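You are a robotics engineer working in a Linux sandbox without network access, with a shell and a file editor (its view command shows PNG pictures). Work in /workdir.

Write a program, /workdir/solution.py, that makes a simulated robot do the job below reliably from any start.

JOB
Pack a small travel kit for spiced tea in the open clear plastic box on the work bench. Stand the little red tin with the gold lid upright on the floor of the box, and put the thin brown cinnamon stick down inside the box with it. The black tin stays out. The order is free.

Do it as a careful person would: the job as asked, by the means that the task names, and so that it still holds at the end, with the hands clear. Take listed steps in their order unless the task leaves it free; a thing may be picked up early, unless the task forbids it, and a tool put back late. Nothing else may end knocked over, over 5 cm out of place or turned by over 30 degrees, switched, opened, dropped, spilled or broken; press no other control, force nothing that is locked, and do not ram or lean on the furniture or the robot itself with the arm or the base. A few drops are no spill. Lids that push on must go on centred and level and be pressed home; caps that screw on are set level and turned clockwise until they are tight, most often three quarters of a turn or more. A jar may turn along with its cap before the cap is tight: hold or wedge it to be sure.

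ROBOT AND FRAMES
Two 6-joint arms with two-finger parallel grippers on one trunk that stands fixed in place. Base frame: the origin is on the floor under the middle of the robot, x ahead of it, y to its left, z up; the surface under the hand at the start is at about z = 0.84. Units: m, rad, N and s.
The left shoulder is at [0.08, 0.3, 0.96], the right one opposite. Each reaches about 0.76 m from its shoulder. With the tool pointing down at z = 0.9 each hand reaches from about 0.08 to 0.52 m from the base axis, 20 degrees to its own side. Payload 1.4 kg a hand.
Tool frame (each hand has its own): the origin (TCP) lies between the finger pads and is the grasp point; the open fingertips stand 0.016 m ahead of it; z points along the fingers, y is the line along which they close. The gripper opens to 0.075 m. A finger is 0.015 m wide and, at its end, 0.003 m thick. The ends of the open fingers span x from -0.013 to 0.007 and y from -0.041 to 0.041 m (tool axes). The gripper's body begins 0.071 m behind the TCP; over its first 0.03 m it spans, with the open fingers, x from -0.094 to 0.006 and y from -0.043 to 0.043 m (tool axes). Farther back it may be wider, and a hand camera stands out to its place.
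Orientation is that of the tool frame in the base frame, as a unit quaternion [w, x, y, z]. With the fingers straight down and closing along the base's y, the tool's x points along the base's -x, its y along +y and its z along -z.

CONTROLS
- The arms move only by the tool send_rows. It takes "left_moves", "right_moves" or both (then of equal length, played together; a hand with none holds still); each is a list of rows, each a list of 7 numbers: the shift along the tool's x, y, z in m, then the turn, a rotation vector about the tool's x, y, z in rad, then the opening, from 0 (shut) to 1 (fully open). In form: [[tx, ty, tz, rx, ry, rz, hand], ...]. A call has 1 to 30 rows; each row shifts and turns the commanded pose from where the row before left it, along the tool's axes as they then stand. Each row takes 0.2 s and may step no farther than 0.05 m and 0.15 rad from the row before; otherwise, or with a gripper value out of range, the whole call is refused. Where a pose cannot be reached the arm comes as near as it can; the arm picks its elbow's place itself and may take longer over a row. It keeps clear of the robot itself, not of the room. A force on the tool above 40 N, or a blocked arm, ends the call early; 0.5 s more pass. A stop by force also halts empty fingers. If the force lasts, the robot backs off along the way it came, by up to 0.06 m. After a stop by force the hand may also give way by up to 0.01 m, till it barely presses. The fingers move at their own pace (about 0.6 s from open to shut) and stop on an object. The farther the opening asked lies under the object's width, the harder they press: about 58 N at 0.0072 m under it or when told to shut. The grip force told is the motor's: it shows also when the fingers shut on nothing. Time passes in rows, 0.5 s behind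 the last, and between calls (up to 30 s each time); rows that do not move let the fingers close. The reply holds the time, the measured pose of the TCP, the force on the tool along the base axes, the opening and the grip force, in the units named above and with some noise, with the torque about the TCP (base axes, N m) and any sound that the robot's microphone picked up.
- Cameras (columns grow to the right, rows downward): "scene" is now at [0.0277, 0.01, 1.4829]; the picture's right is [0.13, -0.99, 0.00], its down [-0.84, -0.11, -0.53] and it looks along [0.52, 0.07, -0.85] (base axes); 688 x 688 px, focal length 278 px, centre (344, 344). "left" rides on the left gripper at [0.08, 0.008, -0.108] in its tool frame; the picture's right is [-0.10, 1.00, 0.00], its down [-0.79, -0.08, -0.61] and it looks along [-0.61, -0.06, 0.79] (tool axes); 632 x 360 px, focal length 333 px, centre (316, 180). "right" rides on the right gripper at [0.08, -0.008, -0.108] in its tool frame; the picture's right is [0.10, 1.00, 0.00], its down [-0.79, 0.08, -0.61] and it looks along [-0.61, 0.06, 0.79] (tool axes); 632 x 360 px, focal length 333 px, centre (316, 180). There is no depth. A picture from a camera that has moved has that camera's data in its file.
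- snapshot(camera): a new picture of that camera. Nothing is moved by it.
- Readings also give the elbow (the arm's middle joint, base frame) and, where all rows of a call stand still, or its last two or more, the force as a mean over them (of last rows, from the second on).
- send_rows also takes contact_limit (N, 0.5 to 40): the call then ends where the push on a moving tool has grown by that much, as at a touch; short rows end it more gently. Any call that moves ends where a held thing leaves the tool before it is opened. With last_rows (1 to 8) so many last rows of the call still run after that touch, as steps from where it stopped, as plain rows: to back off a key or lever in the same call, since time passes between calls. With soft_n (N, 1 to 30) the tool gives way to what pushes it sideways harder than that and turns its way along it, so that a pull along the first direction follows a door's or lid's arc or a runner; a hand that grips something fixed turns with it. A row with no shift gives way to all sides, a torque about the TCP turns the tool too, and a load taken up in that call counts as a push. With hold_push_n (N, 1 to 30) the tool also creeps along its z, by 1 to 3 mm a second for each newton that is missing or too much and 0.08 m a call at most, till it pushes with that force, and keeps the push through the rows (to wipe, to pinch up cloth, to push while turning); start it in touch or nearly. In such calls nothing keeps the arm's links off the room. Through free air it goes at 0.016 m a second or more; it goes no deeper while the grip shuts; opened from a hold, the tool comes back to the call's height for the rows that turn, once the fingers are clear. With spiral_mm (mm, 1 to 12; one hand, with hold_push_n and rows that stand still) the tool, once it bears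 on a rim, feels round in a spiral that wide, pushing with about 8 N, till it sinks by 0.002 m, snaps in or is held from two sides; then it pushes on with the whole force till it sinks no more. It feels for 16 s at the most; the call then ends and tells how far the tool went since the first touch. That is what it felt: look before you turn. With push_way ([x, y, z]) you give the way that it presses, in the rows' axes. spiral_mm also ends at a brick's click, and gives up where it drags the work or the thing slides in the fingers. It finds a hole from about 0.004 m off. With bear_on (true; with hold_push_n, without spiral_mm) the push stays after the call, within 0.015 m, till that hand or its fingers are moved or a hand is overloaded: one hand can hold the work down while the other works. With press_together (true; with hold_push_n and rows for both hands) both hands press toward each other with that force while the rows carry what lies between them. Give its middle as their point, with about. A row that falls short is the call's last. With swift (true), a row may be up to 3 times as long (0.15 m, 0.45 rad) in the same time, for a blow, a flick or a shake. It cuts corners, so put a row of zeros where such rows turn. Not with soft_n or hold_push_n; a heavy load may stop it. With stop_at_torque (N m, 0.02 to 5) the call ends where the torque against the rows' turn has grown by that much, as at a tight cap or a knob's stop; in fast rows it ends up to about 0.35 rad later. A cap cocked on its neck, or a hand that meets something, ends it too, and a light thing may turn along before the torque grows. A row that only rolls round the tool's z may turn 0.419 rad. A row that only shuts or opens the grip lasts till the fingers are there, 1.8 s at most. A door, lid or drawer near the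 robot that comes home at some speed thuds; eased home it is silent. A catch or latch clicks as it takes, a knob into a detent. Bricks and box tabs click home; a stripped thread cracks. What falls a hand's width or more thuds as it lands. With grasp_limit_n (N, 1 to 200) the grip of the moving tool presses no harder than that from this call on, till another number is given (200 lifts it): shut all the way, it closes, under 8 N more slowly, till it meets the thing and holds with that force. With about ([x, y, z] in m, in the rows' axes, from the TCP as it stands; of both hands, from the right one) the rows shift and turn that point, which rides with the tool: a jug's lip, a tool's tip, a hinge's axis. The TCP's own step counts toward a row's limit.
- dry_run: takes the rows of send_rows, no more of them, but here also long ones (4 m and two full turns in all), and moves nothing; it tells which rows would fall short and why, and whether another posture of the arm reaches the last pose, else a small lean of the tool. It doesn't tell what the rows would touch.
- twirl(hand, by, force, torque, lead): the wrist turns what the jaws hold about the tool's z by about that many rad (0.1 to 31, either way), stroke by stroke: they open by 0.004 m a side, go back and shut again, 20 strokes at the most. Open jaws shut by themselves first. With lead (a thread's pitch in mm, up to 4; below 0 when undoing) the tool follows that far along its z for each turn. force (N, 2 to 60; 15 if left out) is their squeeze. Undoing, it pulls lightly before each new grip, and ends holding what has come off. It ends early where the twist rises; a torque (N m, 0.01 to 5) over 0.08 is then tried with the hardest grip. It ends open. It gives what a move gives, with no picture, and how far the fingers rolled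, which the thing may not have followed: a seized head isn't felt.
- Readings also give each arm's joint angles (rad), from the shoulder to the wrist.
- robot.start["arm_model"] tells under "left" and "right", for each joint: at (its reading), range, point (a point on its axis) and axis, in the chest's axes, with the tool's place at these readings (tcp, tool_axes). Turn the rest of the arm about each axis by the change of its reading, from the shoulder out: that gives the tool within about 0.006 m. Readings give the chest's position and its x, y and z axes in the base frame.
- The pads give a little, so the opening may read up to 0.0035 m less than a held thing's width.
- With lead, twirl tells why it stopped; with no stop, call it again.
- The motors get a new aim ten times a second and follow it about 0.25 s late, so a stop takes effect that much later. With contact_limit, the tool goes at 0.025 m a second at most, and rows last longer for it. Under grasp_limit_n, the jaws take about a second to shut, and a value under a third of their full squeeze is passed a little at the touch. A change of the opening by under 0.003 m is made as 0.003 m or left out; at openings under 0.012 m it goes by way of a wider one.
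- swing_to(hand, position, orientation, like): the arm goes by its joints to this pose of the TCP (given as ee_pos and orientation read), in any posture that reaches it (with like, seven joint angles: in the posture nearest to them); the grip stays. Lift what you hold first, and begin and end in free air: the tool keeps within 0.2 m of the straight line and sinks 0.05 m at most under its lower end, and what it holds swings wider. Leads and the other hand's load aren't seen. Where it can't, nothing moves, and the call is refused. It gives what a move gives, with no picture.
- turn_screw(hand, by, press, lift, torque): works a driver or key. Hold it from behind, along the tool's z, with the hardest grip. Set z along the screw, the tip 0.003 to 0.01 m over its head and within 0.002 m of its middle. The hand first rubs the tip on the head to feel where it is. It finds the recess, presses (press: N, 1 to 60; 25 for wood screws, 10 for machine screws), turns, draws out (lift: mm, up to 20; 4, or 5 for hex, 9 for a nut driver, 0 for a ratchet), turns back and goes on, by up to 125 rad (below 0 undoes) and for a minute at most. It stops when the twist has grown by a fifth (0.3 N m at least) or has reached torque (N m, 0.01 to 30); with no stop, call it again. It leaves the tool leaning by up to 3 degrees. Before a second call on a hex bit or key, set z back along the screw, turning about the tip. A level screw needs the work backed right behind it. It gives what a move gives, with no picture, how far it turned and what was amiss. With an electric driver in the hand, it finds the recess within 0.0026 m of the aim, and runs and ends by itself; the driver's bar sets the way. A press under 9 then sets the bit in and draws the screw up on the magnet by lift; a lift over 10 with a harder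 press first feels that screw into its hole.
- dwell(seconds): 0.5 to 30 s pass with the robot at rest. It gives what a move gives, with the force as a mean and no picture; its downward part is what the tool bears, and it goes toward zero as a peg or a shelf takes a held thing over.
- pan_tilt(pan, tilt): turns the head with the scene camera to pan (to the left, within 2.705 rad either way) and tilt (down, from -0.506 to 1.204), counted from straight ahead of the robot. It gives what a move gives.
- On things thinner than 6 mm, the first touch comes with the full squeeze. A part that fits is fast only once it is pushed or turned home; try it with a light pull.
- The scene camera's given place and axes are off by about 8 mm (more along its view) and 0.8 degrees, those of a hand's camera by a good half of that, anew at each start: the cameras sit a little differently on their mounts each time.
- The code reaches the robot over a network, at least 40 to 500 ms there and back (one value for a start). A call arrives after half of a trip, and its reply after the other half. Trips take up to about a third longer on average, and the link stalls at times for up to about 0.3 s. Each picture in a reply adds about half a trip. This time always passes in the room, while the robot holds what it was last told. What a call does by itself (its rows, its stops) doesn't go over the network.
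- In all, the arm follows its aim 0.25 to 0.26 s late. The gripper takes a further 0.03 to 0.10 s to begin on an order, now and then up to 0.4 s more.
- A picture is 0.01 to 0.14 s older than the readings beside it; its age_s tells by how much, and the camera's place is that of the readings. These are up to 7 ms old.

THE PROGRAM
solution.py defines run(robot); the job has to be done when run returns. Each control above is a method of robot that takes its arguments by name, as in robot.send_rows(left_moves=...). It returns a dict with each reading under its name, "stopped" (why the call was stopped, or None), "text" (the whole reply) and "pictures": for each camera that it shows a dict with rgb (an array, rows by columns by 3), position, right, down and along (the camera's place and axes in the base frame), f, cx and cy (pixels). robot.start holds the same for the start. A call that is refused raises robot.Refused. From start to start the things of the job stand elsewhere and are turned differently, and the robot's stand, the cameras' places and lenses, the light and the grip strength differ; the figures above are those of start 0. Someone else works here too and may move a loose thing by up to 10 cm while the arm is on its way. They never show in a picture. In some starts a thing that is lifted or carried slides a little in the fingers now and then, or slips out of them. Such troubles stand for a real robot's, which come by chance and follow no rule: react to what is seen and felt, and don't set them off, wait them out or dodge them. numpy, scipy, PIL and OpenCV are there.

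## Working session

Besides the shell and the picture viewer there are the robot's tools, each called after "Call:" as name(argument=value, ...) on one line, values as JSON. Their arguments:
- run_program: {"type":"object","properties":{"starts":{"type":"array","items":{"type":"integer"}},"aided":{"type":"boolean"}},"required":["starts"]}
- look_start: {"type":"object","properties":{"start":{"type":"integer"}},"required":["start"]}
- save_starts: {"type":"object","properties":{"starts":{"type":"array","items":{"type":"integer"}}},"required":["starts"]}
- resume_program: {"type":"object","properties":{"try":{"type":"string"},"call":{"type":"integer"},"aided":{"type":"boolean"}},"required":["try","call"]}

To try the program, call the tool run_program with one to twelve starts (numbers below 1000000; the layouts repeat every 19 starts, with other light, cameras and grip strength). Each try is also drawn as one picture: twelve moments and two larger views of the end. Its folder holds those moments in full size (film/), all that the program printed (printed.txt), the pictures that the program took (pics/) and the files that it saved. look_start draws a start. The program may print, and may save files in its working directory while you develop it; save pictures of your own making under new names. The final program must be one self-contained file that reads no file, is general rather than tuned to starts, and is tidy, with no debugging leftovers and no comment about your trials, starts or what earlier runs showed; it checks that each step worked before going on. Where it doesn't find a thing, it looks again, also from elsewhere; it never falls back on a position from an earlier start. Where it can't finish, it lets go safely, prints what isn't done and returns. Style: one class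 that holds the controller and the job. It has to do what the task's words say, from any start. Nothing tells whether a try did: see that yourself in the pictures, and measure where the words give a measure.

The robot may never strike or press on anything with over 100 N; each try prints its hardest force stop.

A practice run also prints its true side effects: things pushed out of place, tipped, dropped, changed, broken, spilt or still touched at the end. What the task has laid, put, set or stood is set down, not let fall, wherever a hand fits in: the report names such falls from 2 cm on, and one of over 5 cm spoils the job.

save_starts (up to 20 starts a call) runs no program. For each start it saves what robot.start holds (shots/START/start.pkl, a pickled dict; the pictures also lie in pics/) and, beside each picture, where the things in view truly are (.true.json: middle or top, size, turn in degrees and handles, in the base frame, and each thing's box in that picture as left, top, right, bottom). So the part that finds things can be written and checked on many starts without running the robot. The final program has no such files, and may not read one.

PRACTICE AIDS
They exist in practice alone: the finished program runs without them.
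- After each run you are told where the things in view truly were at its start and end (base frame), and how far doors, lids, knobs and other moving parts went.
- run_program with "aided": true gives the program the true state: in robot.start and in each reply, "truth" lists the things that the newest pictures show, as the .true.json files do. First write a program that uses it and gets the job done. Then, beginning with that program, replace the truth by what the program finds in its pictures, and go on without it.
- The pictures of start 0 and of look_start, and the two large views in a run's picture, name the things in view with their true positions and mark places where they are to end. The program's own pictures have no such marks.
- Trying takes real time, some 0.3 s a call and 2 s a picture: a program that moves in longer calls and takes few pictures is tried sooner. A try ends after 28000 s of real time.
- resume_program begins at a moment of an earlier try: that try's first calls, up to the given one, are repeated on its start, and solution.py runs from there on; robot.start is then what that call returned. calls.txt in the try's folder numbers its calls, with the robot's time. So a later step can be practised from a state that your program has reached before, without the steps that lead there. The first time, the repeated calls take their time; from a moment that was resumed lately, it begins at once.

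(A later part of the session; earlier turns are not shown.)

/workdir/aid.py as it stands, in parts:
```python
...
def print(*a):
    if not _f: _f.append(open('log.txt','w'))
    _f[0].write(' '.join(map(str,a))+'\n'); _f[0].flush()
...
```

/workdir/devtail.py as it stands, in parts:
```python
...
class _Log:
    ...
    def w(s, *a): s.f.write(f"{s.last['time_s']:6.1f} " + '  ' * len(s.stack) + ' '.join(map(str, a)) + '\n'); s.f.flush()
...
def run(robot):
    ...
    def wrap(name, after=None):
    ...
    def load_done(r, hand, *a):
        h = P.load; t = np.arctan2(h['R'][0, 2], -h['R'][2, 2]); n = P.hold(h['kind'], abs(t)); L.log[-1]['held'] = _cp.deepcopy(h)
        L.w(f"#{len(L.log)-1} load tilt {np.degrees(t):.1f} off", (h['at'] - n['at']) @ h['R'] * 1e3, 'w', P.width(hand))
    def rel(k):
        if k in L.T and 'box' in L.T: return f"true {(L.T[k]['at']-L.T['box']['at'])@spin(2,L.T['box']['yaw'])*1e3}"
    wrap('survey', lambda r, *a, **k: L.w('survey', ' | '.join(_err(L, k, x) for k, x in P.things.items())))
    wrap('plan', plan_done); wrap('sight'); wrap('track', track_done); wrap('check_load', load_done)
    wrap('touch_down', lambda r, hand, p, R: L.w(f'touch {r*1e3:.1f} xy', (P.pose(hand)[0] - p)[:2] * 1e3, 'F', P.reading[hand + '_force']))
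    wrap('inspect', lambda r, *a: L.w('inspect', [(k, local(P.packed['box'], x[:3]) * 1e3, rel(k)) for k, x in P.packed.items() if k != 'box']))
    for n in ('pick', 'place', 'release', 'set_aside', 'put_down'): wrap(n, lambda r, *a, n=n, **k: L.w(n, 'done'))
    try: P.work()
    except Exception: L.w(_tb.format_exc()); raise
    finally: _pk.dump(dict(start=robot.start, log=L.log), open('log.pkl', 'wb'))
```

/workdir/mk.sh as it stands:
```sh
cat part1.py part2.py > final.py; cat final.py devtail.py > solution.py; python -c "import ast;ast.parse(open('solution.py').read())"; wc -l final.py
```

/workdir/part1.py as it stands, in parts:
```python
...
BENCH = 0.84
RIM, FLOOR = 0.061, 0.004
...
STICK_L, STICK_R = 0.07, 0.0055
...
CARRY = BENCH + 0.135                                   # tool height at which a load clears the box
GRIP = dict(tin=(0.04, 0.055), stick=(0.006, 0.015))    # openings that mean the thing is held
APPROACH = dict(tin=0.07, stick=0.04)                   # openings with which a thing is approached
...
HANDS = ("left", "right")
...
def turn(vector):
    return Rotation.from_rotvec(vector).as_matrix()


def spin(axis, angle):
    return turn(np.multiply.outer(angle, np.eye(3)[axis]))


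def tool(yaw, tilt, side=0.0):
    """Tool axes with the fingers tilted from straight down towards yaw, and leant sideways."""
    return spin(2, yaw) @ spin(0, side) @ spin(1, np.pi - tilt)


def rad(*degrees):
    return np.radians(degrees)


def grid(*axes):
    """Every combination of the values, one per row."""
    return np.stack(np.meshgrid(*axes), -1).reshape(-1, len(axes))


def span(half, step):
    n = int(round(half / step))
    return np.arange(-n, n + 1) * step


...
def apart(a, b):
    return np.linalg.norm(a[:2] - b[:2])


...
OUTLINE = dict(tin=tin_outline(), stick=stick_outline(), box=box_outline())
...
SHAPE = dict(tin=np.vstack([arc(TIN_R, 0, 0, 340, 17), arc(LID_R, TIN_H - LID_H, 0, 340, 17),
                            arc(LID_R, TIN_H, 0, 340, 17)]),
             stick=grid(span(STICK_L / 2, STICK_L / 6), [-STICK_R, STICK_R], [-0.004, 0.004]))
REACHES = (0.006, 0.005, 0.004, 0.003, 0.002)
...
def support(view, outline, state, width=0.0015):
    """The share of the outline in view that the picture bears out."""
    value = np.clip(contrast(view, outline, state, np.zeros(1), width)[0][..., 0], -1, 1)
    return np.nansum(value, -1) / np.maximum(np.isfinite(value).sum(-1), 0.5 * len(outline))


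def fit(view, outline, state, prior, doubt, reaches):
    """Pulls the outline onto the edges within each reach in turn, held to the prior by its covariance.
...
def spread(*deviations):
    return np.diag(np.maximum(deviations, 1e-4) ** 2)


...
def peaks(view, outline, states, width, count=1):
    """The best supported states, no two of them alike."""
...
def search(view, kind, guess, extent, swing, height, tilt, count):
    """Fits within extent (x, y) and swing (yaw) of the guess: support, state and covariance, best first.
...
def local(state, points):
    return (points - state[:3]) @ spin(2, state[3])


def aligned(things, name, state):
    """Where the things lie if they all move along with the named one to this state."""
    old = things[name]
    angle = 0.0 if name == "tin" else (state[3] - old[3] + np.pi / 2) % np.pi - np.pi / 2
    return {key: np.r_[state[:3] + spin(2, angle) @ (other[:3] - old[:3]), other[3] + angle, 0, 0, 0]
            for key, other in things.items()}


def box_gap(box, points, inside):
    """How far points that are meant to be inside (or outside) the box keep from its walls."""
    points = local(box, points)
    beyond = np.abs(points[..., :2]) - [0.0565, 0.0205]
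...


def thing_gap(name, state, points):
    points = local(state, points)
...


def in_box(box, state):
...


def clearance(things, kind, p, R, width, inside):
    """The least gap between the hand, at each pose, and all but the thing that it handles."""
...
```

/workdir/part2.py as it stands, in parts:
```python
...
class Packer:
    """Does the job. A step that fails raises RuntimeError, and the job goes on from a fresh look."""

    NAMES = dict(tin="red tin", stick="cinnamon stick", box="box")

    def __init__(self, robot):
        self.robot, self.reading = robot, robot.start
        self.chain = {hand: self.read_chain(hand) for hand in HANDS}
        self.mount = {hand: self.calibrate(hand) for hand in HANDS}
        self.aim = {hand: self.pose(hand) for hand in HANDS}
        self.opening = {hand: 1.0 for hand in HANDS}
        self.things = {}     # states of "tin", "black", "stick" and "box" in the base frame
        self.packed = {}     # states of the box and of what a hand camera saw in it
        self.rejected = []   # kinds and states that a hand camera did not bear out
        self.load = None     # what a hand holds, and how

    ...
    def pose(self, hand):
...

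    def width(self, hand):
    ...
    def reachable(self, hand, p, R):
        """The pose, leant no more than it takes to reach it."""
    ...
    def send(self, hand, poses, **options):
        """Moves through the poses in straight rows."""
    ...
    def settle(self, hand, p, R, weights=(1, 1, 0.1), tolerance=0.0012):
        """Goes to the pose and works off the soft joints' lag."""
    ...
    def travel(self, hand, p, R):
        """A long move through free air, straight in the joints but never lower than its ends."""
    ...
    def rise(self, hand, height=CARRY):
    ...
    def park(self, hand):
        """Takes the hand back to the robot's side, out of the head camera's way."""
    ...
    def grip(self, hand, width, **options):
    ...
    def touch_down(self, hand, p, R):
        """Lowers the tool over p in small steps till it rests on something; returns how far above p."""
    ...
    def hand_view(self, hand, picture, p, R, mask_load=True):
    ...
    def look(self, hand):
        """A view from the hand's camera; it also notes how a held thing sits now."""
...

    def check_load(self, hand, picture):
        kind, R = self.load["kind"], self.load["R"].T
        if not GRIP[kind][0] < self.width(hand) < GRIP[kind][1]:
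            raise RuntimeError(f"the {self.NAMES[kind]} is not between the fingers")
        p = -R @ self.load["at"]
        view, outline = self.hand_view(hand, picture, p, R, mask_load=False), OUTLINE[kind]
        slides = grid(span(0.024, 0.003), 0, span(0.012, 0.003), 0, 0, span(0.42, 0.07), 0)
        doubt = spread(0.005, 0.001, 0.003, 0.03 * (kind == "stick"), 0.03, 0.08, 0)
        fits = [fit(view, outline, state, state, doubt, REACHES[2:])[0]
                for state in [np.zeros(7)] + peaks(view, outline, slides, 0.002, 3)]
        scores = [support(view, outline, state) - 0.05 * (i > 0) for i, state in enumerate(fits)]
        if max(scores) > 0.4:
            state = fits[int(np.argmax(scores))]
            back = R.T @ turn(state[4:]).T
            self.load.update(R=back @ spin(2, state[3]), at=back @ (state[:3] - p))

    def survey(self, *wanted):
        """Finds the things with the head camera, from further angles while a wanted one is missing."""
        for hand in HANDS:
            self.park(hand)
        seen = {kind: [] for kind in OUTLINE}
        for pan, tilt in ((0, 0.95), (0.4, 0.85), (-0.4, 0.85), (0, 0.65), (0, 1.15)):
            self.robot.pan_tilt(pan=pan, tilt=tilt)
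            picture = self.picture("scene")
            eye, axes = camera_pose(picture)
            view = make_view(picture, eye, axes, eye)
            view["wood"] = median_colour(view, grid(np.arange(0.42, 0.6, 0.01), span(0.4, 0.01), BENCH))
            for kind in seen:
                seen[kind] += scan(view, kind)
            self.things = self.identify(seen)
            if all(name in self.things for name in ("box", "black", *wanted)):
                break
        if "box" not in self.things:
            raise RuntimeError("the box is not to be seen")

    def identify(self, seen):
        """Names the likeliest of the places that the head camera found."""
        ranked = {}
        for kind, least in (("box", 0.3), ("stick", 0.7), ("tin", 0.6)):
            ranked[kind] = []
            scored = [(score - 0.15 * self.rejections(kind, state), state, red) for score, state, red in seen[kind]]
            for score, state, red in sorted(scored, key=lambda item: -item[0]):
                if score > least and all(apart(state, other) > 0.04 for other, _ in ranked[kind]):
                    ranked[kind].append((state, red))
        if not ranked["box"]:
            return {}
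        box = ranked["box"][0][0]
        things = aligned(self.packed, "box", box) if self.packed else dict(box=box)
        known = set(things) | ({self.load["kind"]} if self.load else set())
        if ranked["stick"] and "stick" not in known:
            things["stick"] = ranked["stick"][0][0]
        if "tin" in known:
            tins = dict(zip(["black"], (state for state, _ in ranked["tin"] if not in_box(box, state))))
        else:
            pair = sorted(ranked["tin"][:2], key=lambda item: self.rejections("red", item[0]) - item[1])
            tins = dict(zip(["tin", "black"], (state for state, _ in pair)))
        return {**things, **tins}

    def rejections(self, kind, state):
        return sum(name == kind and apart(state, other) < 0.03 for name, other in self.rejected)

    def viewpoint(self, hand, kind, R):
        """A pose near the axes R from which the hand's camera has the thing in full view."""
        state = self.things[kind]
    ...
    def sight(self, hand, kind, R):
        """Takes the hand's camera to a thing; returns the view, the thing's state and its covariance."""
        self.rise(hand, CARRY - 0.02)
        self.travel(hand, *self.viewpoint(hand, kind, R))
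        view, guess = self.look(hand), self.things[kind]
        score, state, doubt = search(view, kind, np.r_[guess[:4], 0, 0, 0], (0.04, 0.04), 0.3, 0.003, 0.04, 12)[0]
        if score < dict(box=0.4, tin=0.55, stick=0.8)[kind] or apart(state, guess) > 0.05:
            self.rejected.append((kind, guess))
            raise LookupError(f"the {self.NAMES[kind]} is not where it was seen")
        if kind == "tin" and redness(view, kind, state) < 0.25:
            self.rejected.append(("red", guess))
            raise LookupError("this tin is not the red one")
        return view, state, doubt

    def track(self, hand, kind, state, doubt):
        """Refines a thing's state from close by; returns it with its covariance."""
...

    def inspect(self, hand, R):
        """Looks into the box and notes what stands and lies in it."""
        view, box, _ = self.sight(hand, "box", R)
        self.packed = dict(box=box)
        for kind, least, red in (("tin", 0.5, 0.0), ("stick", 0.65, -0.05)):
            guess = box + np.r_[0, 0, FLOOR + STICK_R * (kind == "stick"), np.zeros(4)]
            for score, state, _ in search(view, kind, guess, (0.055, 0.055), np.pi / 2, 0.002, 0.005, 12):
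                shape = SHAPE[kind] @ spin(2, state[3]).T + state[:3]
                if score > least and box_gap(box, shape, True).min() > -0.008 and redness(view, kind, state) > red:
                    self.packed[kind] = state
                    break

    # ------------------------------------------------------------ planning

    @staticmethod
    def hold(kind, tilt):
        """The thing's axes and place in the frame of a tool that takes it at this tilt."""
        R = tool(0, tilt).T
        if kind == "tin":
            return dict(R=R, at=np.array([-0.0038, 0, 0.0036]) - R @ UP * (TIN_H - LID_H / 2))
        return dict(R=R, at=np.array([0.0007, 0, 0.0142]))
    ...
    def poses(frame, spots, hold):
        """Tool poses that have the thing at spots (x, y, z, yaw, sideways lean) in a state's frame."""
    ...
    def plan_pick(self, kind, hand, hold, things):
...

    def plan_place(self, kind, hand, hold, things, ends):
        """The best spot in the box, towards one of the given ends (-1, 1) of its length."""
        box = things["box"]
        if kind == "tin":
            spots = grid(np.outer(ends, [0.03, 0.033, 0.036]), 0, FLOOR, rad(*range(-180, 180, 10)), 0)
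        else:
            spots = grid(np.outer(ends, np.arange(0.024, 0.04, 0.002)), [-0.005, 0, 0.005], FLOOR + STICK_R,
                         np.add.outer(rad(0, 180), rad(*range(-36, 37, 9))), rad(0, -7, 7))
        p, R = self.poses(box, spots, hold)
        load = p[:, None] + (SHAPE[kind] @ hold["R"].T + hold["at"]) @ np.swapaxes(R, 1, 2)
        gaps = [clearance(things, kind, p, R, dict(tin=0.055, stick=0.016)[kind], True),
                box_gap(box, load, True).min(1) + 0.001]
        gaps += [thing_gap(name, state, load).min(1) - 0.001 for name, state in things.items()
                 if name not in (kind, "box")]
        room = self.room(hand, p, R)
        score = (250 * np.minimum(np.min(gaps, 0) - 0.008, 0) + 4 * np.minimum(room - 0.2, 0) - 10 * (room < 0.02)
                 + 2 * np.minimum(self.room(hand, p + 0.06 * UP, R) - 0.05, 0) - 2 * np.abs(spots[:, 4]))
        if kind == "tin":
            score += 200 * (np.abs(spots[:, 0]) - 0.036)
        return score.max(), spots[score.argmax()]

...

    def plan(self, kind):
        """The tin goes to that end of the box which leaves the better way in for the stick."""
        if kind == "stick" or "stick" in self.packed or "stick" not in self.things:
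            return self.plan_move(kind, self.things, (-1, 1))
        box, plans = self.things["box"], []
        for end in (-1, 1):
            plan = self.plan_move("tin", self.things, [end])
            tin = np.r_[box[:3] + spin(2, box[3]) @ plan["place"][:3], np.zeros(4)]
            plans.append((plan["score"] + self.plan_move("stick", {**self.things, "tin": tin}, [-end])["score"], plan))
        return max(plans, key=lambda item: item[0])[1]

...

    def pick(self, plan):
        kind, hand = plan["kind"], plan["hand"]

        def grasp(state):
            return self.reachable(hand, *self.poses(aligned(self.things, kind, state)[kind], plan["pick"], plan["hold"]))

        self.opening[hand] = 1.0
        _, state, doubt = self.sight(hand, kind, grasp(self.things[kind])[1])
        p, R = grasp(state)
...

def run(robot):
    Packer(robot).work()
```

```bash
cd /workdir && cp part2.py part2_v1.py && python - <<'EOF'
s=open('part2.py').read()
def rep(a,b,n=1):
    global s
    assert s.count(a)>=1,a
    s=s.replace(a,b)
def between(a,b,new):
    global s
    i=s.index(a); j=s.index(b,i); s=s[:i]+new+s[j:]
rep('''        self.packed = {}     # states of the box and of what a hand camera saw in it
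''','''        self.packed = {}     # states of the box and of what was put into it
        self.done = set()    # what the last look into the box showed in place
''')
between('    def check_load','    def survey','''    def holding(self, hand, kind):
        return GRIP[kind][0] < self.width(hand) < GRIP[kind][1]

    def check_load(self, hand, picture):
        kind, R = self.load["kind"], self.load["R"].T
        if not self.holding(hand, kind):
            raise RuntimeError(f"the {self.NAMES[kind]} has slipped out of the fingers")
        p = -R @ self.load["at"]
        view, outline = self.hand_view(hand, picture, p, R, mask_load=False), OUTLINE[kind]
        doubt = spread(0.001, 0.001, 0.002, 0.02 * (kind == "stick"), 0.02, 0.02, 0)
        state = fit(view, outline, np.zeros(7), np.zeros(7), doubt, REACHES[2:])[0]
        if support(view, outline, state) < 0.7:
            slides = grid(span(0.006, 0.003), 0, span(0.015, 0.003), 0, 0, span(0.35, 0.07), 0)
            slid = peaks(view, outline, slides, 0.002)[0]
            state = fit(view, outline, slid, slid, doubt, REACHES[2:])[0]
        if support(view, outline, state) > 0.7:
            back = R.T @ turn(state[4:]).T
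            self.load.update(R=back @ spin(2, state[3]), at=back @ (state[:3] - p))

''')
between('    def survey','        for hand in HANDS:\n            self.park(hand)\n        seen','''    def survey(self, wanted):
        """Finds the things with the head camera, from further angles while a wanted one is missing."""
''')
rep('''            self.things = self.identify(seen)
            if all(name in self.things for name in ("box", "black", *wanted)):
                break
        if "box" not in self.things:
            raise RuntimeError("the box is not to be seen")
''','''            things = self.identify(seen)
            if all(name in things for name in ("box", "black", *wanted)):
                break
        if "box" not in things:
            raise RuntimeError("the box is not to be seen")
        self.things = things
''')
between('    def identify','    def rejections','''    def identify(self, seen):
        """Names the likeliest of the places that the head camera found."""
        def ranked(kind, least):
            places = []
            scored = [(score - 0.15 * self.rejections(kind, state), state, red) for score, state, red in seen[kind]]
            for score, state, red in sorted(scored, key=lambda item: -item[0]):
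                if score > least + 0.15 * (kind in self.packed and kind != "box") and all(
                        apart(state, other) > 0.04 for other, _ in places):
                    places.append((state, red))
            return places

        if not ranked("box", 0.3):
            return {}
        box, loose = ranked("box", 0.3)[0][0], {}
        for state, _ in ranked("stick", 0.7):
            if not in_box(box, state):
                loose.setdefault("stick", state)
        tins = [(state, red) for state, red in ranked("tin", 0.65) if not in_box(box, state)]
        for state, red in sorted(tins[:2], key=lambda item: -item[1]):
            black = red < 0.05 or "tin" in loose or "tin" in self.in_hand() | self.done or self.rejections("red", state)
            loose["black" if black else "tin"] = state
        things = aligned(self.packed, "box", box) if self.packed else dict(box=box)
        return things | {name: state for name, state in loose.items() if name not in self.in_hand() | self.done}

    def in_hand(self):
        return {self.load["kind"]} if self.load else set()

''')
between('    def inspect','    # ------------------------------------------------------------ planning','''    def inspect(self, hand, kinds):
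        """Looks into the box, from further sides till it has seen these things in it."""
        out = self.things["box"][:2] - self.chain[hand]["point"][0][:2]
        self.done = set()
        for swing in (0, 0.8, -0.8):
            view, box, _ = self.sight(hand, "box", tool(np.arctan2(out[1], out[0]) + swing, 0.1))
            self.packed = aligned(self.packed, "box", box) if self.packed else dict(box=box)
            for kind in kinds:
                guess = box + np.r_[0, 0, FLOOR + STICK_R * (kind == "stick"), np.zeros(4)]
                for score, state, _ in search(view, kind, guess, (0.055, 0.055), np.pi / 2, 0.002, 0.005, 12):
                    shape = SHAPE[kind] @ spin(2, state[3]).T + state[:3]
                    if score > dict(tin=0.5, stick=0.6)[kind] and box_gap(box, shape, True).min() > -0.008:
                        self.packed[kind] = state
                        self.done.add(kind)
                        break
            if self.done == set(kinds):
                break

''')
between('    def plan_place','    def plan(self','''    def rate(self, kind, hand, hold, things, frame, spots, inside):
        """How well the hand could set the thing down at each spot, inside or outside the box."""
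        p, R = self.poses(frame, spots, hold)
        load = p[:, None] + (SHAPE[kind] @ hold["R"].T + hold["at"]) @ np.swapaxes(R, 1, 2)
        gaps = [clearance(things, kind, p, R, dict(tin=0.055, stick=0.016)[kind], inside),
                box_gap(things["box"], load, inside).min(1) + 0.001]
        gaps += [thing_gap(name, state, load).min(1) - 0.001 for name, state in things.items()
                 if name not in (kind, "box")]
        room = self.room(hand, p, R)
        return (250 * np.minimum(np.min(gaps, 0) - (0.008 if inside else 0.04), 0) - 2 * np.abs(spots[:, 4])
                + 4 * np.minimum(room - 0.2, 0) - 10 * (room < 0.02)
                + 2 * np.minimum(self.room(hand, p + 0.06 * UP, R) - 0.05, 0))

    def plan_place(self, kind, hand, hold, things, ends=(-1, 1)):
        """The best spot in the box, towards one of the given ends of its length."""
        if kind == "tin":
            spots = grid(np.outer(ends, [0.03, 0.033, 0.036]), 0, FLOOR, rad(*range(-180, 180, 10)), 0)
        else:
            spots = grid(np.outer(ends, np.arange(0.024, 0.04, 0.002)), [-0.005, 0, 0.005], FLOOR + STICK_R,
                         np.add.outer(rad(0, 180), rad(*range(-36, 37, 9))), rad(0, -7, 7))
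        score = self.rate(kind, hand, hold, things, things["box"], spots, True)
        if kind == "tin":
            score += 200 * (np.abs(spots[:, 0]) - 0.036)
        return score.max(), spots[score.argmax()]

    def plan_aside(self, load):
        """A free spot on the bench, between where things have stood and as far as may be for both hands."""
        depths = [state[0] for state in (load["origin"], *self.things.values())]
        spots = grid(np.linspace(min(depths), max(np.median(depths), min(depths)), 4), span(0.4, 0.04),
                     BENCH + STICK_R * (load["kind"] == "stick"), rad(*range(-90, 91, 15)), 0)
        score = self.rate(load["kind"], load["hand"], load, self.things, np.zeros(7), spots, False)
        return spots[(score - 10 * np.abs(spots[:, 1]) - 5 * spots[:, 0]).argmax()]

    def plan_move(self, kind, things, ends=(-1, 1)):
        """The hand and tilt that suit both the picking and the placing best; the picking has to work."""
        plans = []
        for hand, tilt in itertools.product(HANDS, rad(12, 17, 22, 27, 32, 37, 42)):
            hold = self.hold(kind, tilt)
            pick_score, pick = self.plan_pick(kind, hand, hold, things)
            place_score, place = self.plan_place(kind, hand, hold, things, ends)
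            score = pick_score + max(place_score, POOR) + 2 * POOR * (pick_score < POOR) - 1.5 * abs(tilt - 0.38)
            plans.append(dict(score=score, kind=kind, hand=hand, hold=hold, pick=pick, place=place))
        return max(plans, key=lambda plan: plan["score"])

''')
rep('''            return self.plan_move(kind, self.things, (-1, 1))''','''            return self.plan_move(kind, self.things)''')
between('    def pick(self','def run(robot)','''    def target(self, hand, frame, spot, hold):
        """The pose to ask for, given the turn by which the hand's camera found its readings off."""
        p, R = self.poses(frame, spot, hold)
        return self.reachable(hand, p, turn(-frame[4:]) @ R)

    def pick(self, plan):
        kind, hand = plan["kind"], plan["hand"]

        def grasp(state):
            return self.target(hand, aligned(self.things, kind, state)[kind], plan["pick"], plan["hold"])

        if plan["score"] < 3 * POOR:
            raise RuntimeError(f"there is no safe way to take the {self.NAMES[kind]}")
        self.opening[hand] = 1.0
        _, state, doubt = self.sight(hand, kind, grasp(self.things[kind])[1])
        p, R = grasp(state)
        self.settle(hand, *self.reachable(hand, p - 0.05 * R[:, 2], R), tolerance=0.003)
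        state, doubt = self.track(hand, kind, state, doubt)
        p, R = grasp(state)
        self.grip(hand, APPROACH[kind])
        if kind == "tin":
            self.settle(hand, p, R, weights=(1, 1, 1))
            state, doubt = self.track(hand, kind, state, doubt)
            p, R = grasp(state)
            if np.linalg.norm(p - self.pose(hand)[0]) > 0.003:
                self.settle(hand, p, R, weights=(1, 1, 1))
        else:
            self.settle(hand, p + 0.012 * UP, R)
            state, doubt = self.track(hand, kind, state, doubt)
            p, R = grasp(state)
            if self.touch_down(hand, p, R) > 0.008:
                raise RuntimeError("the fingers did not get down to the stick")
        self.take(hand, kind, state, plan["hold"])
        self.send(hand, [self.reachable(hand, p - 0.05 * R[:, 2], R)])
        self.rise(hand)

    def take(self, hand, kind, state, hold):
        """Shuts the fingers on the thing and notes how it sits between them."""
        self.grip(hand, 0, grasp_limit_n=20)
        self.send(hand, [self.aim[hand]])
        if not self.holding(hand, kind):
            self.grip(hand, APPROACH[kind])
            raise RuntimeError(f"the fingers missed the {self.NAMES[kind]}")
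        p, R = self.pose(hand)
        R = turn(state[4:]) @ R
        hold = self.hold(kind, np.arctan2(-R[2, 0], -R[2, 2]))
        if kind == "tin":
            hold["at"] = (state[:3] - p) @ R * [1, 0, 1]
        self.load = dict(hold, kind=kind, hand=hand, origin=self.things.pop(kind))
        self.packed.pop(kind, None)
        self.look(hand)

    def place(self, ends):
        """Sets the held thing down in the box, or on the bench where this hand can't get it in."""
        load = self.load
        kind, hand = load["kind"], load["hand"]
        score, spot = self.plan_place(kind, hand, load, self.things, ends)
        if score < POOR:
            return self.set_aside()
        _, state, doubt = self.sight(hand, "box", self.poses(self.things["box"], spot, load)[1])
        things = aligned(self.things, "box", state)
        score, spot = self.plan_place(kind, hand, load, things, ends)
        p, R = self.target(hand, things["box"], spot, load)
        self.travel(hand, *self.reachable(hand, p + 0.08 * UP, R))
        self.settle(hand, *self.aim[hand], tolerance=0.003)
        state, doubt = self.track(hand, "box", state, doubt)
        things = aligned(self.things, "box", state)
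        self.set_down(*self.target(hand, things["box"], spot, load))
        self.packed = {name: things[name] for name in {"box", *self.packed}}
        self.packed[kind] = located(things["box"], spot)
        self.inspect(hand, [name for name in self.packed if name != "box"])

    def set_aside(self):
        hand = self.load["hand"]
        p, R = self.target(hand, np.zeros(7), self.plan_aside(self.load), self.load)
        self.rise(hand)
        self.travel(hand, *self.reachable(hand, np.r_[p[:2], CARRY], R))
        self.set_down(p, R)

    def set_down(self, p, R):
        """Lowers the held thing till it rests with the tool at about this pose, and lets go of it."""
        kind, hand = self.load["kind"], self.load["hand"]
        self.settle(hand, *self.reachable(hand, p + 0.072 * UP, R))
        self.send(hand, [self.reachable(hand, p + height * UP, R) for height in (0.055, 0.035)])
        self.settle(hand, *self.reachable(hand, p + 0.018 * UP, R))
        if self.touch_down(hand, p, R) > 0.018:
            raise RuntimeError(f"the {self.NAMES[kind]} met something on its way down")
        self.grip(hand, self.width(hand) + 0.008)
        self.load = None
        self.rise(hand, CARRY - 0.02)

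    def advance(self, wanted):
        """Looks how things stand, and does the next part of the job."""
        if self.load:
            self.reading = self.robot.dwell(seconds=1)
            if not self.holding(self.load["hand"], self.load["kind"]):
                self.load = None
        self.survey([] if self.load else wanted)
        box = self.things["box"]
        loose = [kind for kind in wanted if kind in self.things and not in_box(box, self.things[kind])]
        if self.load:
            self.place((-1, 1))
        elif loose:
            plan = self.plan(loose[0])
            self.pick(plan)
            self.place([np.sign(plan["place"][0])])
        else:
            self.inspect(HANDS[int(box[1] < 0)], ["tin", "stick"])

    def attempt(self, step, *arguments):
        try:
            step(*arguments)
        except (RuntimeError, self.robot.Refused) as setback:
            print("Setback:", setback)

    def missing(self):
        return [kind for kind in ("tin", "stick") if kind not in self.done]

    def work(self):
        for _ in range(10):
            if self.missing():
                self.attempt(self.advance, self.missing())
        if self.load:
            self.attempt(self.set_aside)
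        for hand in HANDS:
            self.attempt(self.park, hand)
        for kind in self.missing():
            print(f"Not done: the {self.NAMES[kind]} was not seen in place in the box.")
        if not self.missing():
            print("Done: the red tin and the cinnamon stick are in the box.")


''')
rep('LookupError','RuntimeError')
rep('''            tin = np.r_[box[:3] + spin(2, box[3]) @ plan["place"][:3], np.zeros(4)]
            plans.append((plan["score"] + self.plan_move("stick", {**self.things, "tin": tin}, [-end])["score"], plan))''',
'''            after = self.things | dict(tin=located(box, plan["place"]))
            plans.append((plan["score"] + self.plan_move("stick", after, [-end])["score"], plan))''')
rep('def take(self, hand, kind, state, hold)','def take(self, hand, kind, state)'); rep('self.take(hand, kind, state, plan["hold"])','self.take(hand, kind, state)')
open('part2.py','w').write(s)
s=open('part1.py').read()
rep('other[3] + angle, 0, 0, 0]','other[3] + angle, state[4:]]')
rep('''def aligned(''','''def located(frame, spot):
    """The state of a thing at a spot (x, y, z, yaw) in another's frame."""
    return np.r_[frame[:3] + spin(2, frame[3]) @ spot[:3], frame[3] + spot[3], frame[4:]]


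def aligned(''')
rep('''UP = np''','''POOR = -8                                               # a plan that scores less would collide or not reach
UP = np''')
open('part1.py','w').write(s)
s=open('devtail.py').read()
rep("""    for n in ('pick', 'place', 'release', 'set_aside', 'put_down')""","""    wrap('settle', lambda r, hand, p, R, weights=(1, 1, .1), **k: np.linalg.norm((P.pose(hand)[0] - p) * weights) > 0.003 and L.w('settle miss', (P.pose(hand)[0] - p) * 1e3))
    for n in ('pick', 'place', 'set_down', 'set_aside')""")
rep("""'w', P.width(hand))""","""'w', P.width(hand), 'true', inhand(hand))
    def inhand(hand):
        T = L.T.get(P.load['kind']); p, R = P.pose(hand)
        return T and f"{(T['at'] - p) @ R * 1e3} est {P.load['at'] * 1e3} tilt {T['tilt']}\"""")
rep("[(k, local(P.packed['box'], x[:3]) * 1e3, rel(k)) for k, x in P.packed.items() if k != 'box']","P.done, [f\"{k} {local(P.packed['box'], x[:3]) * 1e3} {rel(k)}\" for k, x in P.packed.items() if k != 'box']")
open('devtail.py','w').write(s)
EOF
sh mk.sh; cat t21.py; cat data.py
```

```text
913 final.py
from final import *
from data import *
import time
np.set_printoptions(precision=1,suppress=True,linewidth=200)
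class R0: pass
for e in logs('runs/00[67]*',['scene']):
    r=R0(); r.start=e['start']; t=time.time(); P=Packer(r); r.pan_tilt=lambda **k:0; r.snapshot=lambda camera:dict(pictures={camera:e['pic']}); P.park=lambda h:0
    t1=time.time(); P.survey('tin'); t2=time.time(); pl=P.plan('tin'); t3=time.time()
    print(e['name'],{k:str((x[:2]-e['truth'][k]['at'][:2])*1e3) for k,x in P.things.items()},pl['hand'],round(pl['score'],1),pl['place'][0],np.round([t1-t,t2-t1,t3-t2],1))
    p,R=P.poses(P.things['tin'],pl['pick'],pl['hold']); v=P.viewpoint(pl['hand'],'tin',R); print('   ',(v[0]-p)@R*1e3,end=' ')
    P.load=dict(pl['hold'],kind='tin'); P.reading=dict(P.reading); P.reading[pl['hand']+'_gripper_width']=.05
    p,R=P.poses(P.things['box'],pl['place'],pl['hold']); v=P.viewpoint(pl['hand'],'box',R); print((v[0]-p)@R*1e3,v[0]*1e3)
import pickle,glob,json,numpy as np
from aid import from_truth
def shots(ns=None):
    out=[]
    for n in (ns if ns is not None else sorted(int(p.split('/')[1]) for p in glob.glob('shots/*'))):
        s=pickle.load(open(f'shots/{n}/start.pkl','rb'))
        T=from_truth(json.load(open(f'shots/{n}/pics/000_scene.true.json')),{})
        out.append(dict(name=f's{n}',pic=s['pictures']['scene'],truth=T,start=s,tag='shot',cam='scene'))
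    return out
def logs(pat='runs/*',tags=None):
    out=[]
    for f in sorted(glob.glob(pat+'/log.pkl')):
        D=pickle.load(open(f,'rb'))
        bl=[e['truth']['black'] for e in D['log'] if 'black' in e.get('truth',{})]
        for i,e in enumerate(D['log']):
            if bl and 'truth' in e: e['truth'].setdefault('black',bl[0])
            if 'pic' in e and (tags is None or e['tag'] in tags): out.append(dict(e,name=f.split('/')[1].replace('start','')+':'+str(i),start=D['start']))
    return out
```

Call:
run_program(starts=[0,2,5,3,4,6], aided=true)

```text
start 0: the program ran to its end; ended at 335 s after 142 calls; force stops 0; side effects: rooibos tea caddy tipped; food box was pushed out of place; food box was dropped, not set down; picture: runs/012_start0/film.png
truly, at the start (base frame, m): rooibos tea caddy middle [0.59, 0.011, 0.861], turned 90.0 degrees; food box middle [0.588, 0.211, 0.87], turned -52.0 degrees; lid middle [0.59, -0.099, 0.88], turned 90.0 degrees; black tea caddy middle [0.59, -0.099, 0.861], turned 90.0 degrees; lid middle [0.59, 0.011, 0.88], turned 90.0 degrees; coffee mill crank middle [0.63, 0.598, 0.996], turned to -0.0 degrees (shut 0.0, open 360.0); granite mortar middle [0.78, -0.4, 0.878], turned -90.0 degrees; coffee bean jar middle [0.78, 0.4, 0.89], turned -90.0 degrees; pestle middle [0.8, -0.285, 0.912], turned 90.0 degrees; soda flask middle [0.8, 0.315, 0.93], turned -90.0 degrees
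truly, at the end (base frame, m): rooibos tea caddy middle [0.364, 0.584, 0.028], turned -9.0 degrees; cinnamon stick middle [0.45, 0.368, 0.846], turned -60.0 degrees; food box middle [0.331, 0.572, 0.03], turned 1.0 degrees; coffee mill crank middle [0.63, 0.598, 0.996], turned to -0.0 degrees (shut 0.0, open 360.0)
truly, parts that move: coffee mill crank turns from 0 (shut) to 360 (open) degrees: -0 at the start, -0 to -0 on the way, -0 at the end; vacuum canister lid turns from 0 (shut) to 100 (open) degrees: -0 at the start, -0 to -0 on the way, -0 at the end; soda sealing head turns from 0 (shut) to 80 (open) degrees: 0.2 at the start, 0.2 to 0.2 on the way, 0.2 at the end; vacuum canister pump slides from 0 (shut) to 40 (open) mm: -0 at the start, -0 to -0 on the way, -0 at the end; air release button slides from 0 (shut) to 3 (open) mm: -0 at the start, -0 to -0 on the way, -0 at the end
Setback: the box is not where it was seen
Setback: the box is not to be seen
Setback: the box is not to be seen
Setback: the box is not to be seen
Setback: the box is not to be seen
Setback: the box is not to be seen
Setback: the box is not to be seen
Setback: the box is not to be seen
Setback: the box is not to be seen
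Setback: the box is not to be seen
Not done: the red tin was not seen in place in the box.
Not done: the cinnamon stick was not seen in place in the box.

start 2: the program ran to its end; ended at 192 s after 122 calls; force stops 0; side effects: none; picture: runs/012_start2/film.png
truly, at the start (base frame, m): rooibos tea caddy middle [0.54, -0.326, 0.861], turned 90.0 degrees; food box top [0.449, -0.195, 0.844], turned -77.0 degrees; cinnamon stick middle [0.572, -0.09, 0.846], turned 61.0 degrees; food box middle [0.449, -0.195, 0.87], turned -77.0 degrees; lid middle [0.54, -0.326, 0.88], turned 90.0 degrees; coffee bean jar middle [0.73, 0.4, 0.89], turned -90.0 degrees; soda flask middle [0.75, 0.315, 0.93], turned -90.0 degrees; soda siphon stand middle [0.768, 0.18, 0.995], turned -90.0 degrees; granite mortar middle [0.73, -0.4, 0.878], turned -90.0 degrees; pestle middle [0.75, -0.285, 0.912], turned 90.0 degrees; garlic clove middle [0.7, -0.511, 0.847], turned 120.0 degrees
truly, at the end (base frame, m): rooibos tea caddy middle [0.445, -0.066, 0.865], turned 120.0 degrees; food box top [0.454, -0.1, 0.844], turned -76.0 degrees; cinnamon stick middle [0.464, -0.123, 0.85], turned 165.0 degrees; food box middle [0.454, -0.1, 0.87], turned -76.0 degrees; lid middle [0.54, -0.436, 0.88], turned 90.0 degrees; black tea caddy middle [0.54, -0.436, 0.861], turned 90.0 degrees; coffee mill crank middle [0.58, 0.598, 0.996], turned to -0.0 degrees (shut 0.0, open 360.0)
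truly, parts that move: soda sealing head turns from 0 (shut) to 80 (open) degrees: 0.2 at the start, 0.2 to 0.2 on the way, 0.2 at the end; coffee mill crank turns from 0 (shut) to 360 (open) degrees: -0 at the start, -0 to -0 on the way, -0 at the end; air release button slides from 0 (shut) to 3 (open) mm: -0 at the start, -0 to -0 on the way, -0 at the end; vacuum canister lid turns from 0 (shut) to 100 (open) degrees: -0 at the start, -0 to -0 on the way, -0 at the end; vacuum canister pump slides from 0 (shut) to 40 (open) mm: -0 at the start, -0 to -0 on the way, -0 at the end
Setback: the box is not where it was seen
Done: the red tin and the cinnamon stick are in the box.

start 5: the program ran to its end; ended at 209 s after 120 calls; force stops 0; side effects: none; picture: runs/012_start5/film.png
truly, at the start (base frame, m): rooibos tea caddy middle [0.481, -0.15, 0.861], turned 90.0 degrees; food box top [0.5, 0.014, 0.844], turned -168.0 degrees; cinnamon stick middle [0.385, 0.123, 0.846], turned -157.0 degrees; food box middle [0.5, 0.014, 0.87], turned -168.0 degrees; lid middle [0.481, -0.26, 0.88], turned 90.0 degrees; black tea caddy middle [0.481, -0.26, 0.861], turned 90.0 degrees; lid middle [0.481, -0.15, 0.88], turned 90.0 degrees; garlic clove middle [0.66, -0.515, 0.847], turned 90.0 degrees; granite mortar middle [0.73, -0.4, 0.878], turned -90.0 degrees; coffee bean jar middle [0.73, 0.4, 0.89], turned -90.0 degrees; pestle middle [0.75, -0.285, 0.912], turned 90.0 degrees; soda flask middle [0.75, 0.315, 0.93], turned -90.0 degrees; coffee mill crank middle [0.58, 0.598, 0.996], turned to -0.0 degrees (shut 0.0, open 360.0); air release button middle [0.75, -0.14, 0.944], slid to -0.0 (shut 0.0, open 0.003); vacuum canister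 lid middle [0.746, -0.1, 0.934], turned to -0.0 degrees (shut 0.0, open 100.0); vacuum canister middle [0.75, -0.1, 0.883], turned -90.0 degrees
truly, at the end (base frame, m): rooibos tea caddy middle [0.469, 0.006, 0.865], turned 177.0 degrees; food box top [0.5, 0.013, 0.844], turned -169.0 degrees; cinnamon stick middle [0.531, 0.016, 0.85], turned -114.0 degrees; food box middle [0.5, 0.013, 0.87], turned -169.0 degrees; lid middle [0.481, -0.26, 0.88], turned 90.0 degrees; coffee mill crank middle [0.58, 0.598, 0.996], turned to -0.0 degrees (shut 0.0, open 360.0); black tea caddy middle [0.481, -0.26, 0.861], turned 90.0 degrees
truly, parts that move: coffee mill crank turns from 0 (shut) to 360 (open) degrees: -0 at the start, -0 to -0 on the way, -0 at the end; air release button slides from 0 (shut) to 3 (open) mm: -0 at the start, -0 to -0 on the way, -0 at the end; vacuum canister lid turns from 0 (shut) to 100 (open) degrees: -0 at the start, -0 to -0 on the way, -0 at the end; vacuum canister pump slides from 0 (shut) to 40 (open) mm: -0 at the start, -0 to -0 on the way, -0 at the end; soda sealing head turns from 0 (shut) to 80 (open) degrees: 0.2 at the start, 0.2 to 0.2 on the way, 0.2 at the end
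Setback: the box has moved
Done: the red tin and the cinnamon stick are in the box.

start 3: the program ran to its end; ended at 157 s after 103 calls; force stops 0; side effects: none; picture: runs/012_start3/film.png
truly, at the start (base frame, m): rooibos tea caddy middle [0.445, -0.15, 0.861], turned 90.0 degrees; food box top [0.508, 0.001, 0.844], turned 84.0 degrees; cinnamon stick middle [0.494, 0.149, 0.846], turned -54.0 degrees; food box middle [0.508, 0.001, 0.87], turned 84.0 degrees; lid middle [0.445, -0.26, 0.88], turned 90.0 degrees; black tea caddy middle [0.445, -0.26, 0.861], turned 90.0 degrees; lid middle [0.445, -0.15, 0.88], turned 90.0 degrees; sauce dish middle [0.66, 0.5, 0.854], turned 90.0 degrees; coffee bean jar middle [0.73, 0.4, 0.89], turned -90.0 degrees; soda flask middle [0.75, 0.315, 0.93], turned -90.0 degrees; coffee mill crank middle [0.58, 0.598, 0.996], turned to -0.0 degrees (shut 0.0, open 360.0); soda siphon stand middle [0.768, 0.18, 0.995], turned -90.0 degrees; granite mortar middle [0.73, -0.4, 0.878], turned -90.0 degrees; pestle middle [0.75, -0.285, 0.912], turned 90.0 degrees
truly, at the end (base frame, m): rooibos tea caddy middle [0.508, -0.034, 0.865], turned 56.0 degrees; food box top [0.508, 0.001, 0.844], turned 84.0 degrees; cinnamon stick middle [0.52, 0.025, 0.85], turned -160.0 degrees; food box middle [0.508, 0.001, 0.87], turned 84.0 degrees; lid middle [0.445, -0.26, 0.88], turned 90.0 degrees; black tea caddy middle [0.445, -0.26, 0.861], turned 90.0 degrees; coffee mill crank middle [0.58, 0.598, 0.996], turned to -0.0 degrees (shut 0.0, open 360.0)
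truly, parts that move: coffee mill crank turns from 0 (shut) to 360 (open) degrees: -0 at the start, -0 to -0 on the way, -0 at the end; soda sealing head turns from 0 (shut) to 80 (open) degrees: 0.2 at the start, 0.2 to 0.2 on the way, 0.2 at the end; vacuum canister lid turns from 0 (shut) to 100 (open) degrees: -0 at the start, -0 to -0 on the way, -0 at the end; vacuum canister pump slides from 0 (shut) to 40 (open) mm: -0 at the start, -0 to -0 on the way, -0 at the end; air release button slides from 0 (shut) to 3 (open) mm: -0 at the start, -0 to -0 on the way, -0 at the end
Done: the red tin and the cinnamon stick are in the box.

start 4: the program ran to its end; ended at 155 s after 110 calls; force stops 0; side effects: none; picture: runs/012_start4/film.png
truly, at the start (base frame, m): rooibos tea caddy middle [0.49, -0.281, 0.861], turned 90.0 degrees; food box top [0.403, -0.091, 0.844], turned 102.0 degrees; cinnamon stick middle [0.376, 0.096, 0.846], turned 151.0 degrees; food box middle [0.403, -0.091, 0.87], turned 102.0 degrees; lid middle [0.49, -0.391, 0.88], turned 90.0 degrees; black tea caddy middle [0.49, -0.391, 0.861], turned 90.0 degrees; sauce dish middle [0.61, 0.5, 0.854], turned 90.0 degrees; coffee bean jar middle [0.68, 0.4, 0.89], turned -90.0 degrees; soda flask middle [0.7, 0.315, 0.93], turned -90.0 degrees; coffee mill crank middle [0.53, 0.598, 0.996], turned to -0.0 degrees (shut 0.0, open 360.0); lid middle [0.49, -0.281, 0.88], turned 90.0 degrees; soda siphon stand middle [0.718, 0.18, 0.995], turned -90.0 degrees; nutcracker ram middle [0.69, -0.65, 0.973], slid to 0.0 (shut -0.002, open 0.038); soda sealing head middle [0.696, 0.18, 1.179], turned to 0.2 degrees (shut 0.0, open 80.0); granite mortar middle [0.68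, -0.4, 0.878], turned -90.0 degrees
truly, at the end (base frame, m): rooibos tea caddy middle [0.409, -0.125, 0.865], turned 92.0 degrees; food box top [0.401, -0.093, 0.844], turned 103.0 degrees; cinnamon stick middle [0.4, -0.062, 0.85], turned 40.0 degrees; food box middle [0.401, -0.093, 0.87], turned 103.0 degrees; lid middle [0.49, -0.391, 0.88], turned 90.0 degrees; coffee mill crank middle [0.53, 0.598, 0.996], turned to -0.0 degrees (shut 0.0, open 360.0); black tea caddy middle [0.49, -0.391, 0.861], turned 90.0 degrees; sauce dish middle [0.61, 0.5, 0.854], turned 90.0 degrees; garlic clove middle [0.61, -0.515, 0.847], turned 90.0 degrees
truly, parts that move: coffee mill crank turns from 0 (shut) to 360 (open) degrees: -0 at the start, -0 to -0 on the way, -0 at the end; nutcracker ram slides from -2 (shut) to 38 (open) mm: 0 at the start, 0 to 0 on the way, 0 at the end; soda sealing head turns from 0 (shut) to 80 (open) degrees: 0.2 at the start, 0.2 to 0.2 on the way, 0.2 at the end; vacuum canister lid turns from 0 (shut) to 100 (open) degrees: -0 at the start, -0 to -0 on the way, -0 at the end; vacuum canister pump slides from 0 (shut) to 40 (open) mm: -0 at the start, -0 to -0 on the way, -0 at the end; air release button slides from 0 (shut) to 3 (open) mm: -0 at the start, -0 to -0 on the way, -0 at the end
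Done: the red tin and the cinnamon stick are in the box.

start 6: the program ran to its end; ended at 143 s after 102 calls; force stops 0; side effects: none; picture: runs/012_start6/film.png
truly, at the start (base frame, m): rooibos tea caddy middle [0.54, 0.036, 0.861], turned 90.0 degrees; food box top [0.423, 0.142, 0.844], turned 69.0 degrees; cinnamon stick middle [0.405, 0.324, 0.846], turned 174.0 degrees; food box middle [0.423, 0.142, 0.87], turned 69.0 degrees; lid middle [0.54, -0.074, 0.88], turned 90.0 degrees; black tea caddy middle [0.54, -0.074, 0.861], turned 90.0 degrees; lid middle [0.54, 0.036, 0.88], turned 90.0 degrees; sauce dish middle [0.66, 0.5, 0.854], turned 90.0 degrees; garlic clove middle [0.66, -0.515, 0.847], turned 90.0 degrees; granite mortar middle [0.73, -0.4, 0.878], turned -90.0 degrees; coffee bean jar middle [0.73, 0.4, 0.89], turned -90.0 degrees; pestle middle [0.75, -0.285, 0.912], turned 90.0 degrees; soda flask middle [0.75, 0.315, 0.93], turned -90.0 degrees; coffee mill crank middle [0.58, 0.598, 0.996], turned to -0.0 degrees (shut 0.0, open 360.0); air release button middle [0.75, -0.14, 0.944], slid to -0.0 (shut 0.0, open 0.003); vacuum canister lid middle [0.746, -0.1, 0.934], turned to -0.0 degrees (shut 0.0, open 100.0)
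truly, at the end (base frame, m): rooibos tea caddy middle [0.412, 0.106, 0.865], turned 88.0 degrees; food box top [0.419, 0.142, 0.844], turned 70.0 degrees; cinnamon stick middle [0.436, 0.157, 0.85], turned -172.0 degrees; food box middle [0.419, 0.142, 0.87], turned 70.0 degrees; coffee mill crank middle [0.58, 0.598, 0.996], turned to -0.0 degrees (shut 0.0, open 360.0)
truly, parts that move: coffee mill crank turns from 0 (shut) to 360 (open) degrees: -0 at the start, -0 to -0 on the way, -0 at the end; air release button slides from 0 (shut) to 3 (open) mm: -0 at the start, -0 to -0 on the way, -0 at the end; vacuum canister lid turns from 0 (shut) to 100 (open) degrees: -0 at the start, -0 to -0 on the way, -0 at the end; vacuum canister pump slides from 0 (shut) to 40 (open) mm: -0 at the start, -0 to -0 on the way, -0 at the end; soda sealing head turns from 0 (shut) to 80 (open) degrees: 0.2 at the start, 0.2 to 0.2 on the way, 0.2 at the end
Done: the red tin and the cinnamon stick are in the box.
```

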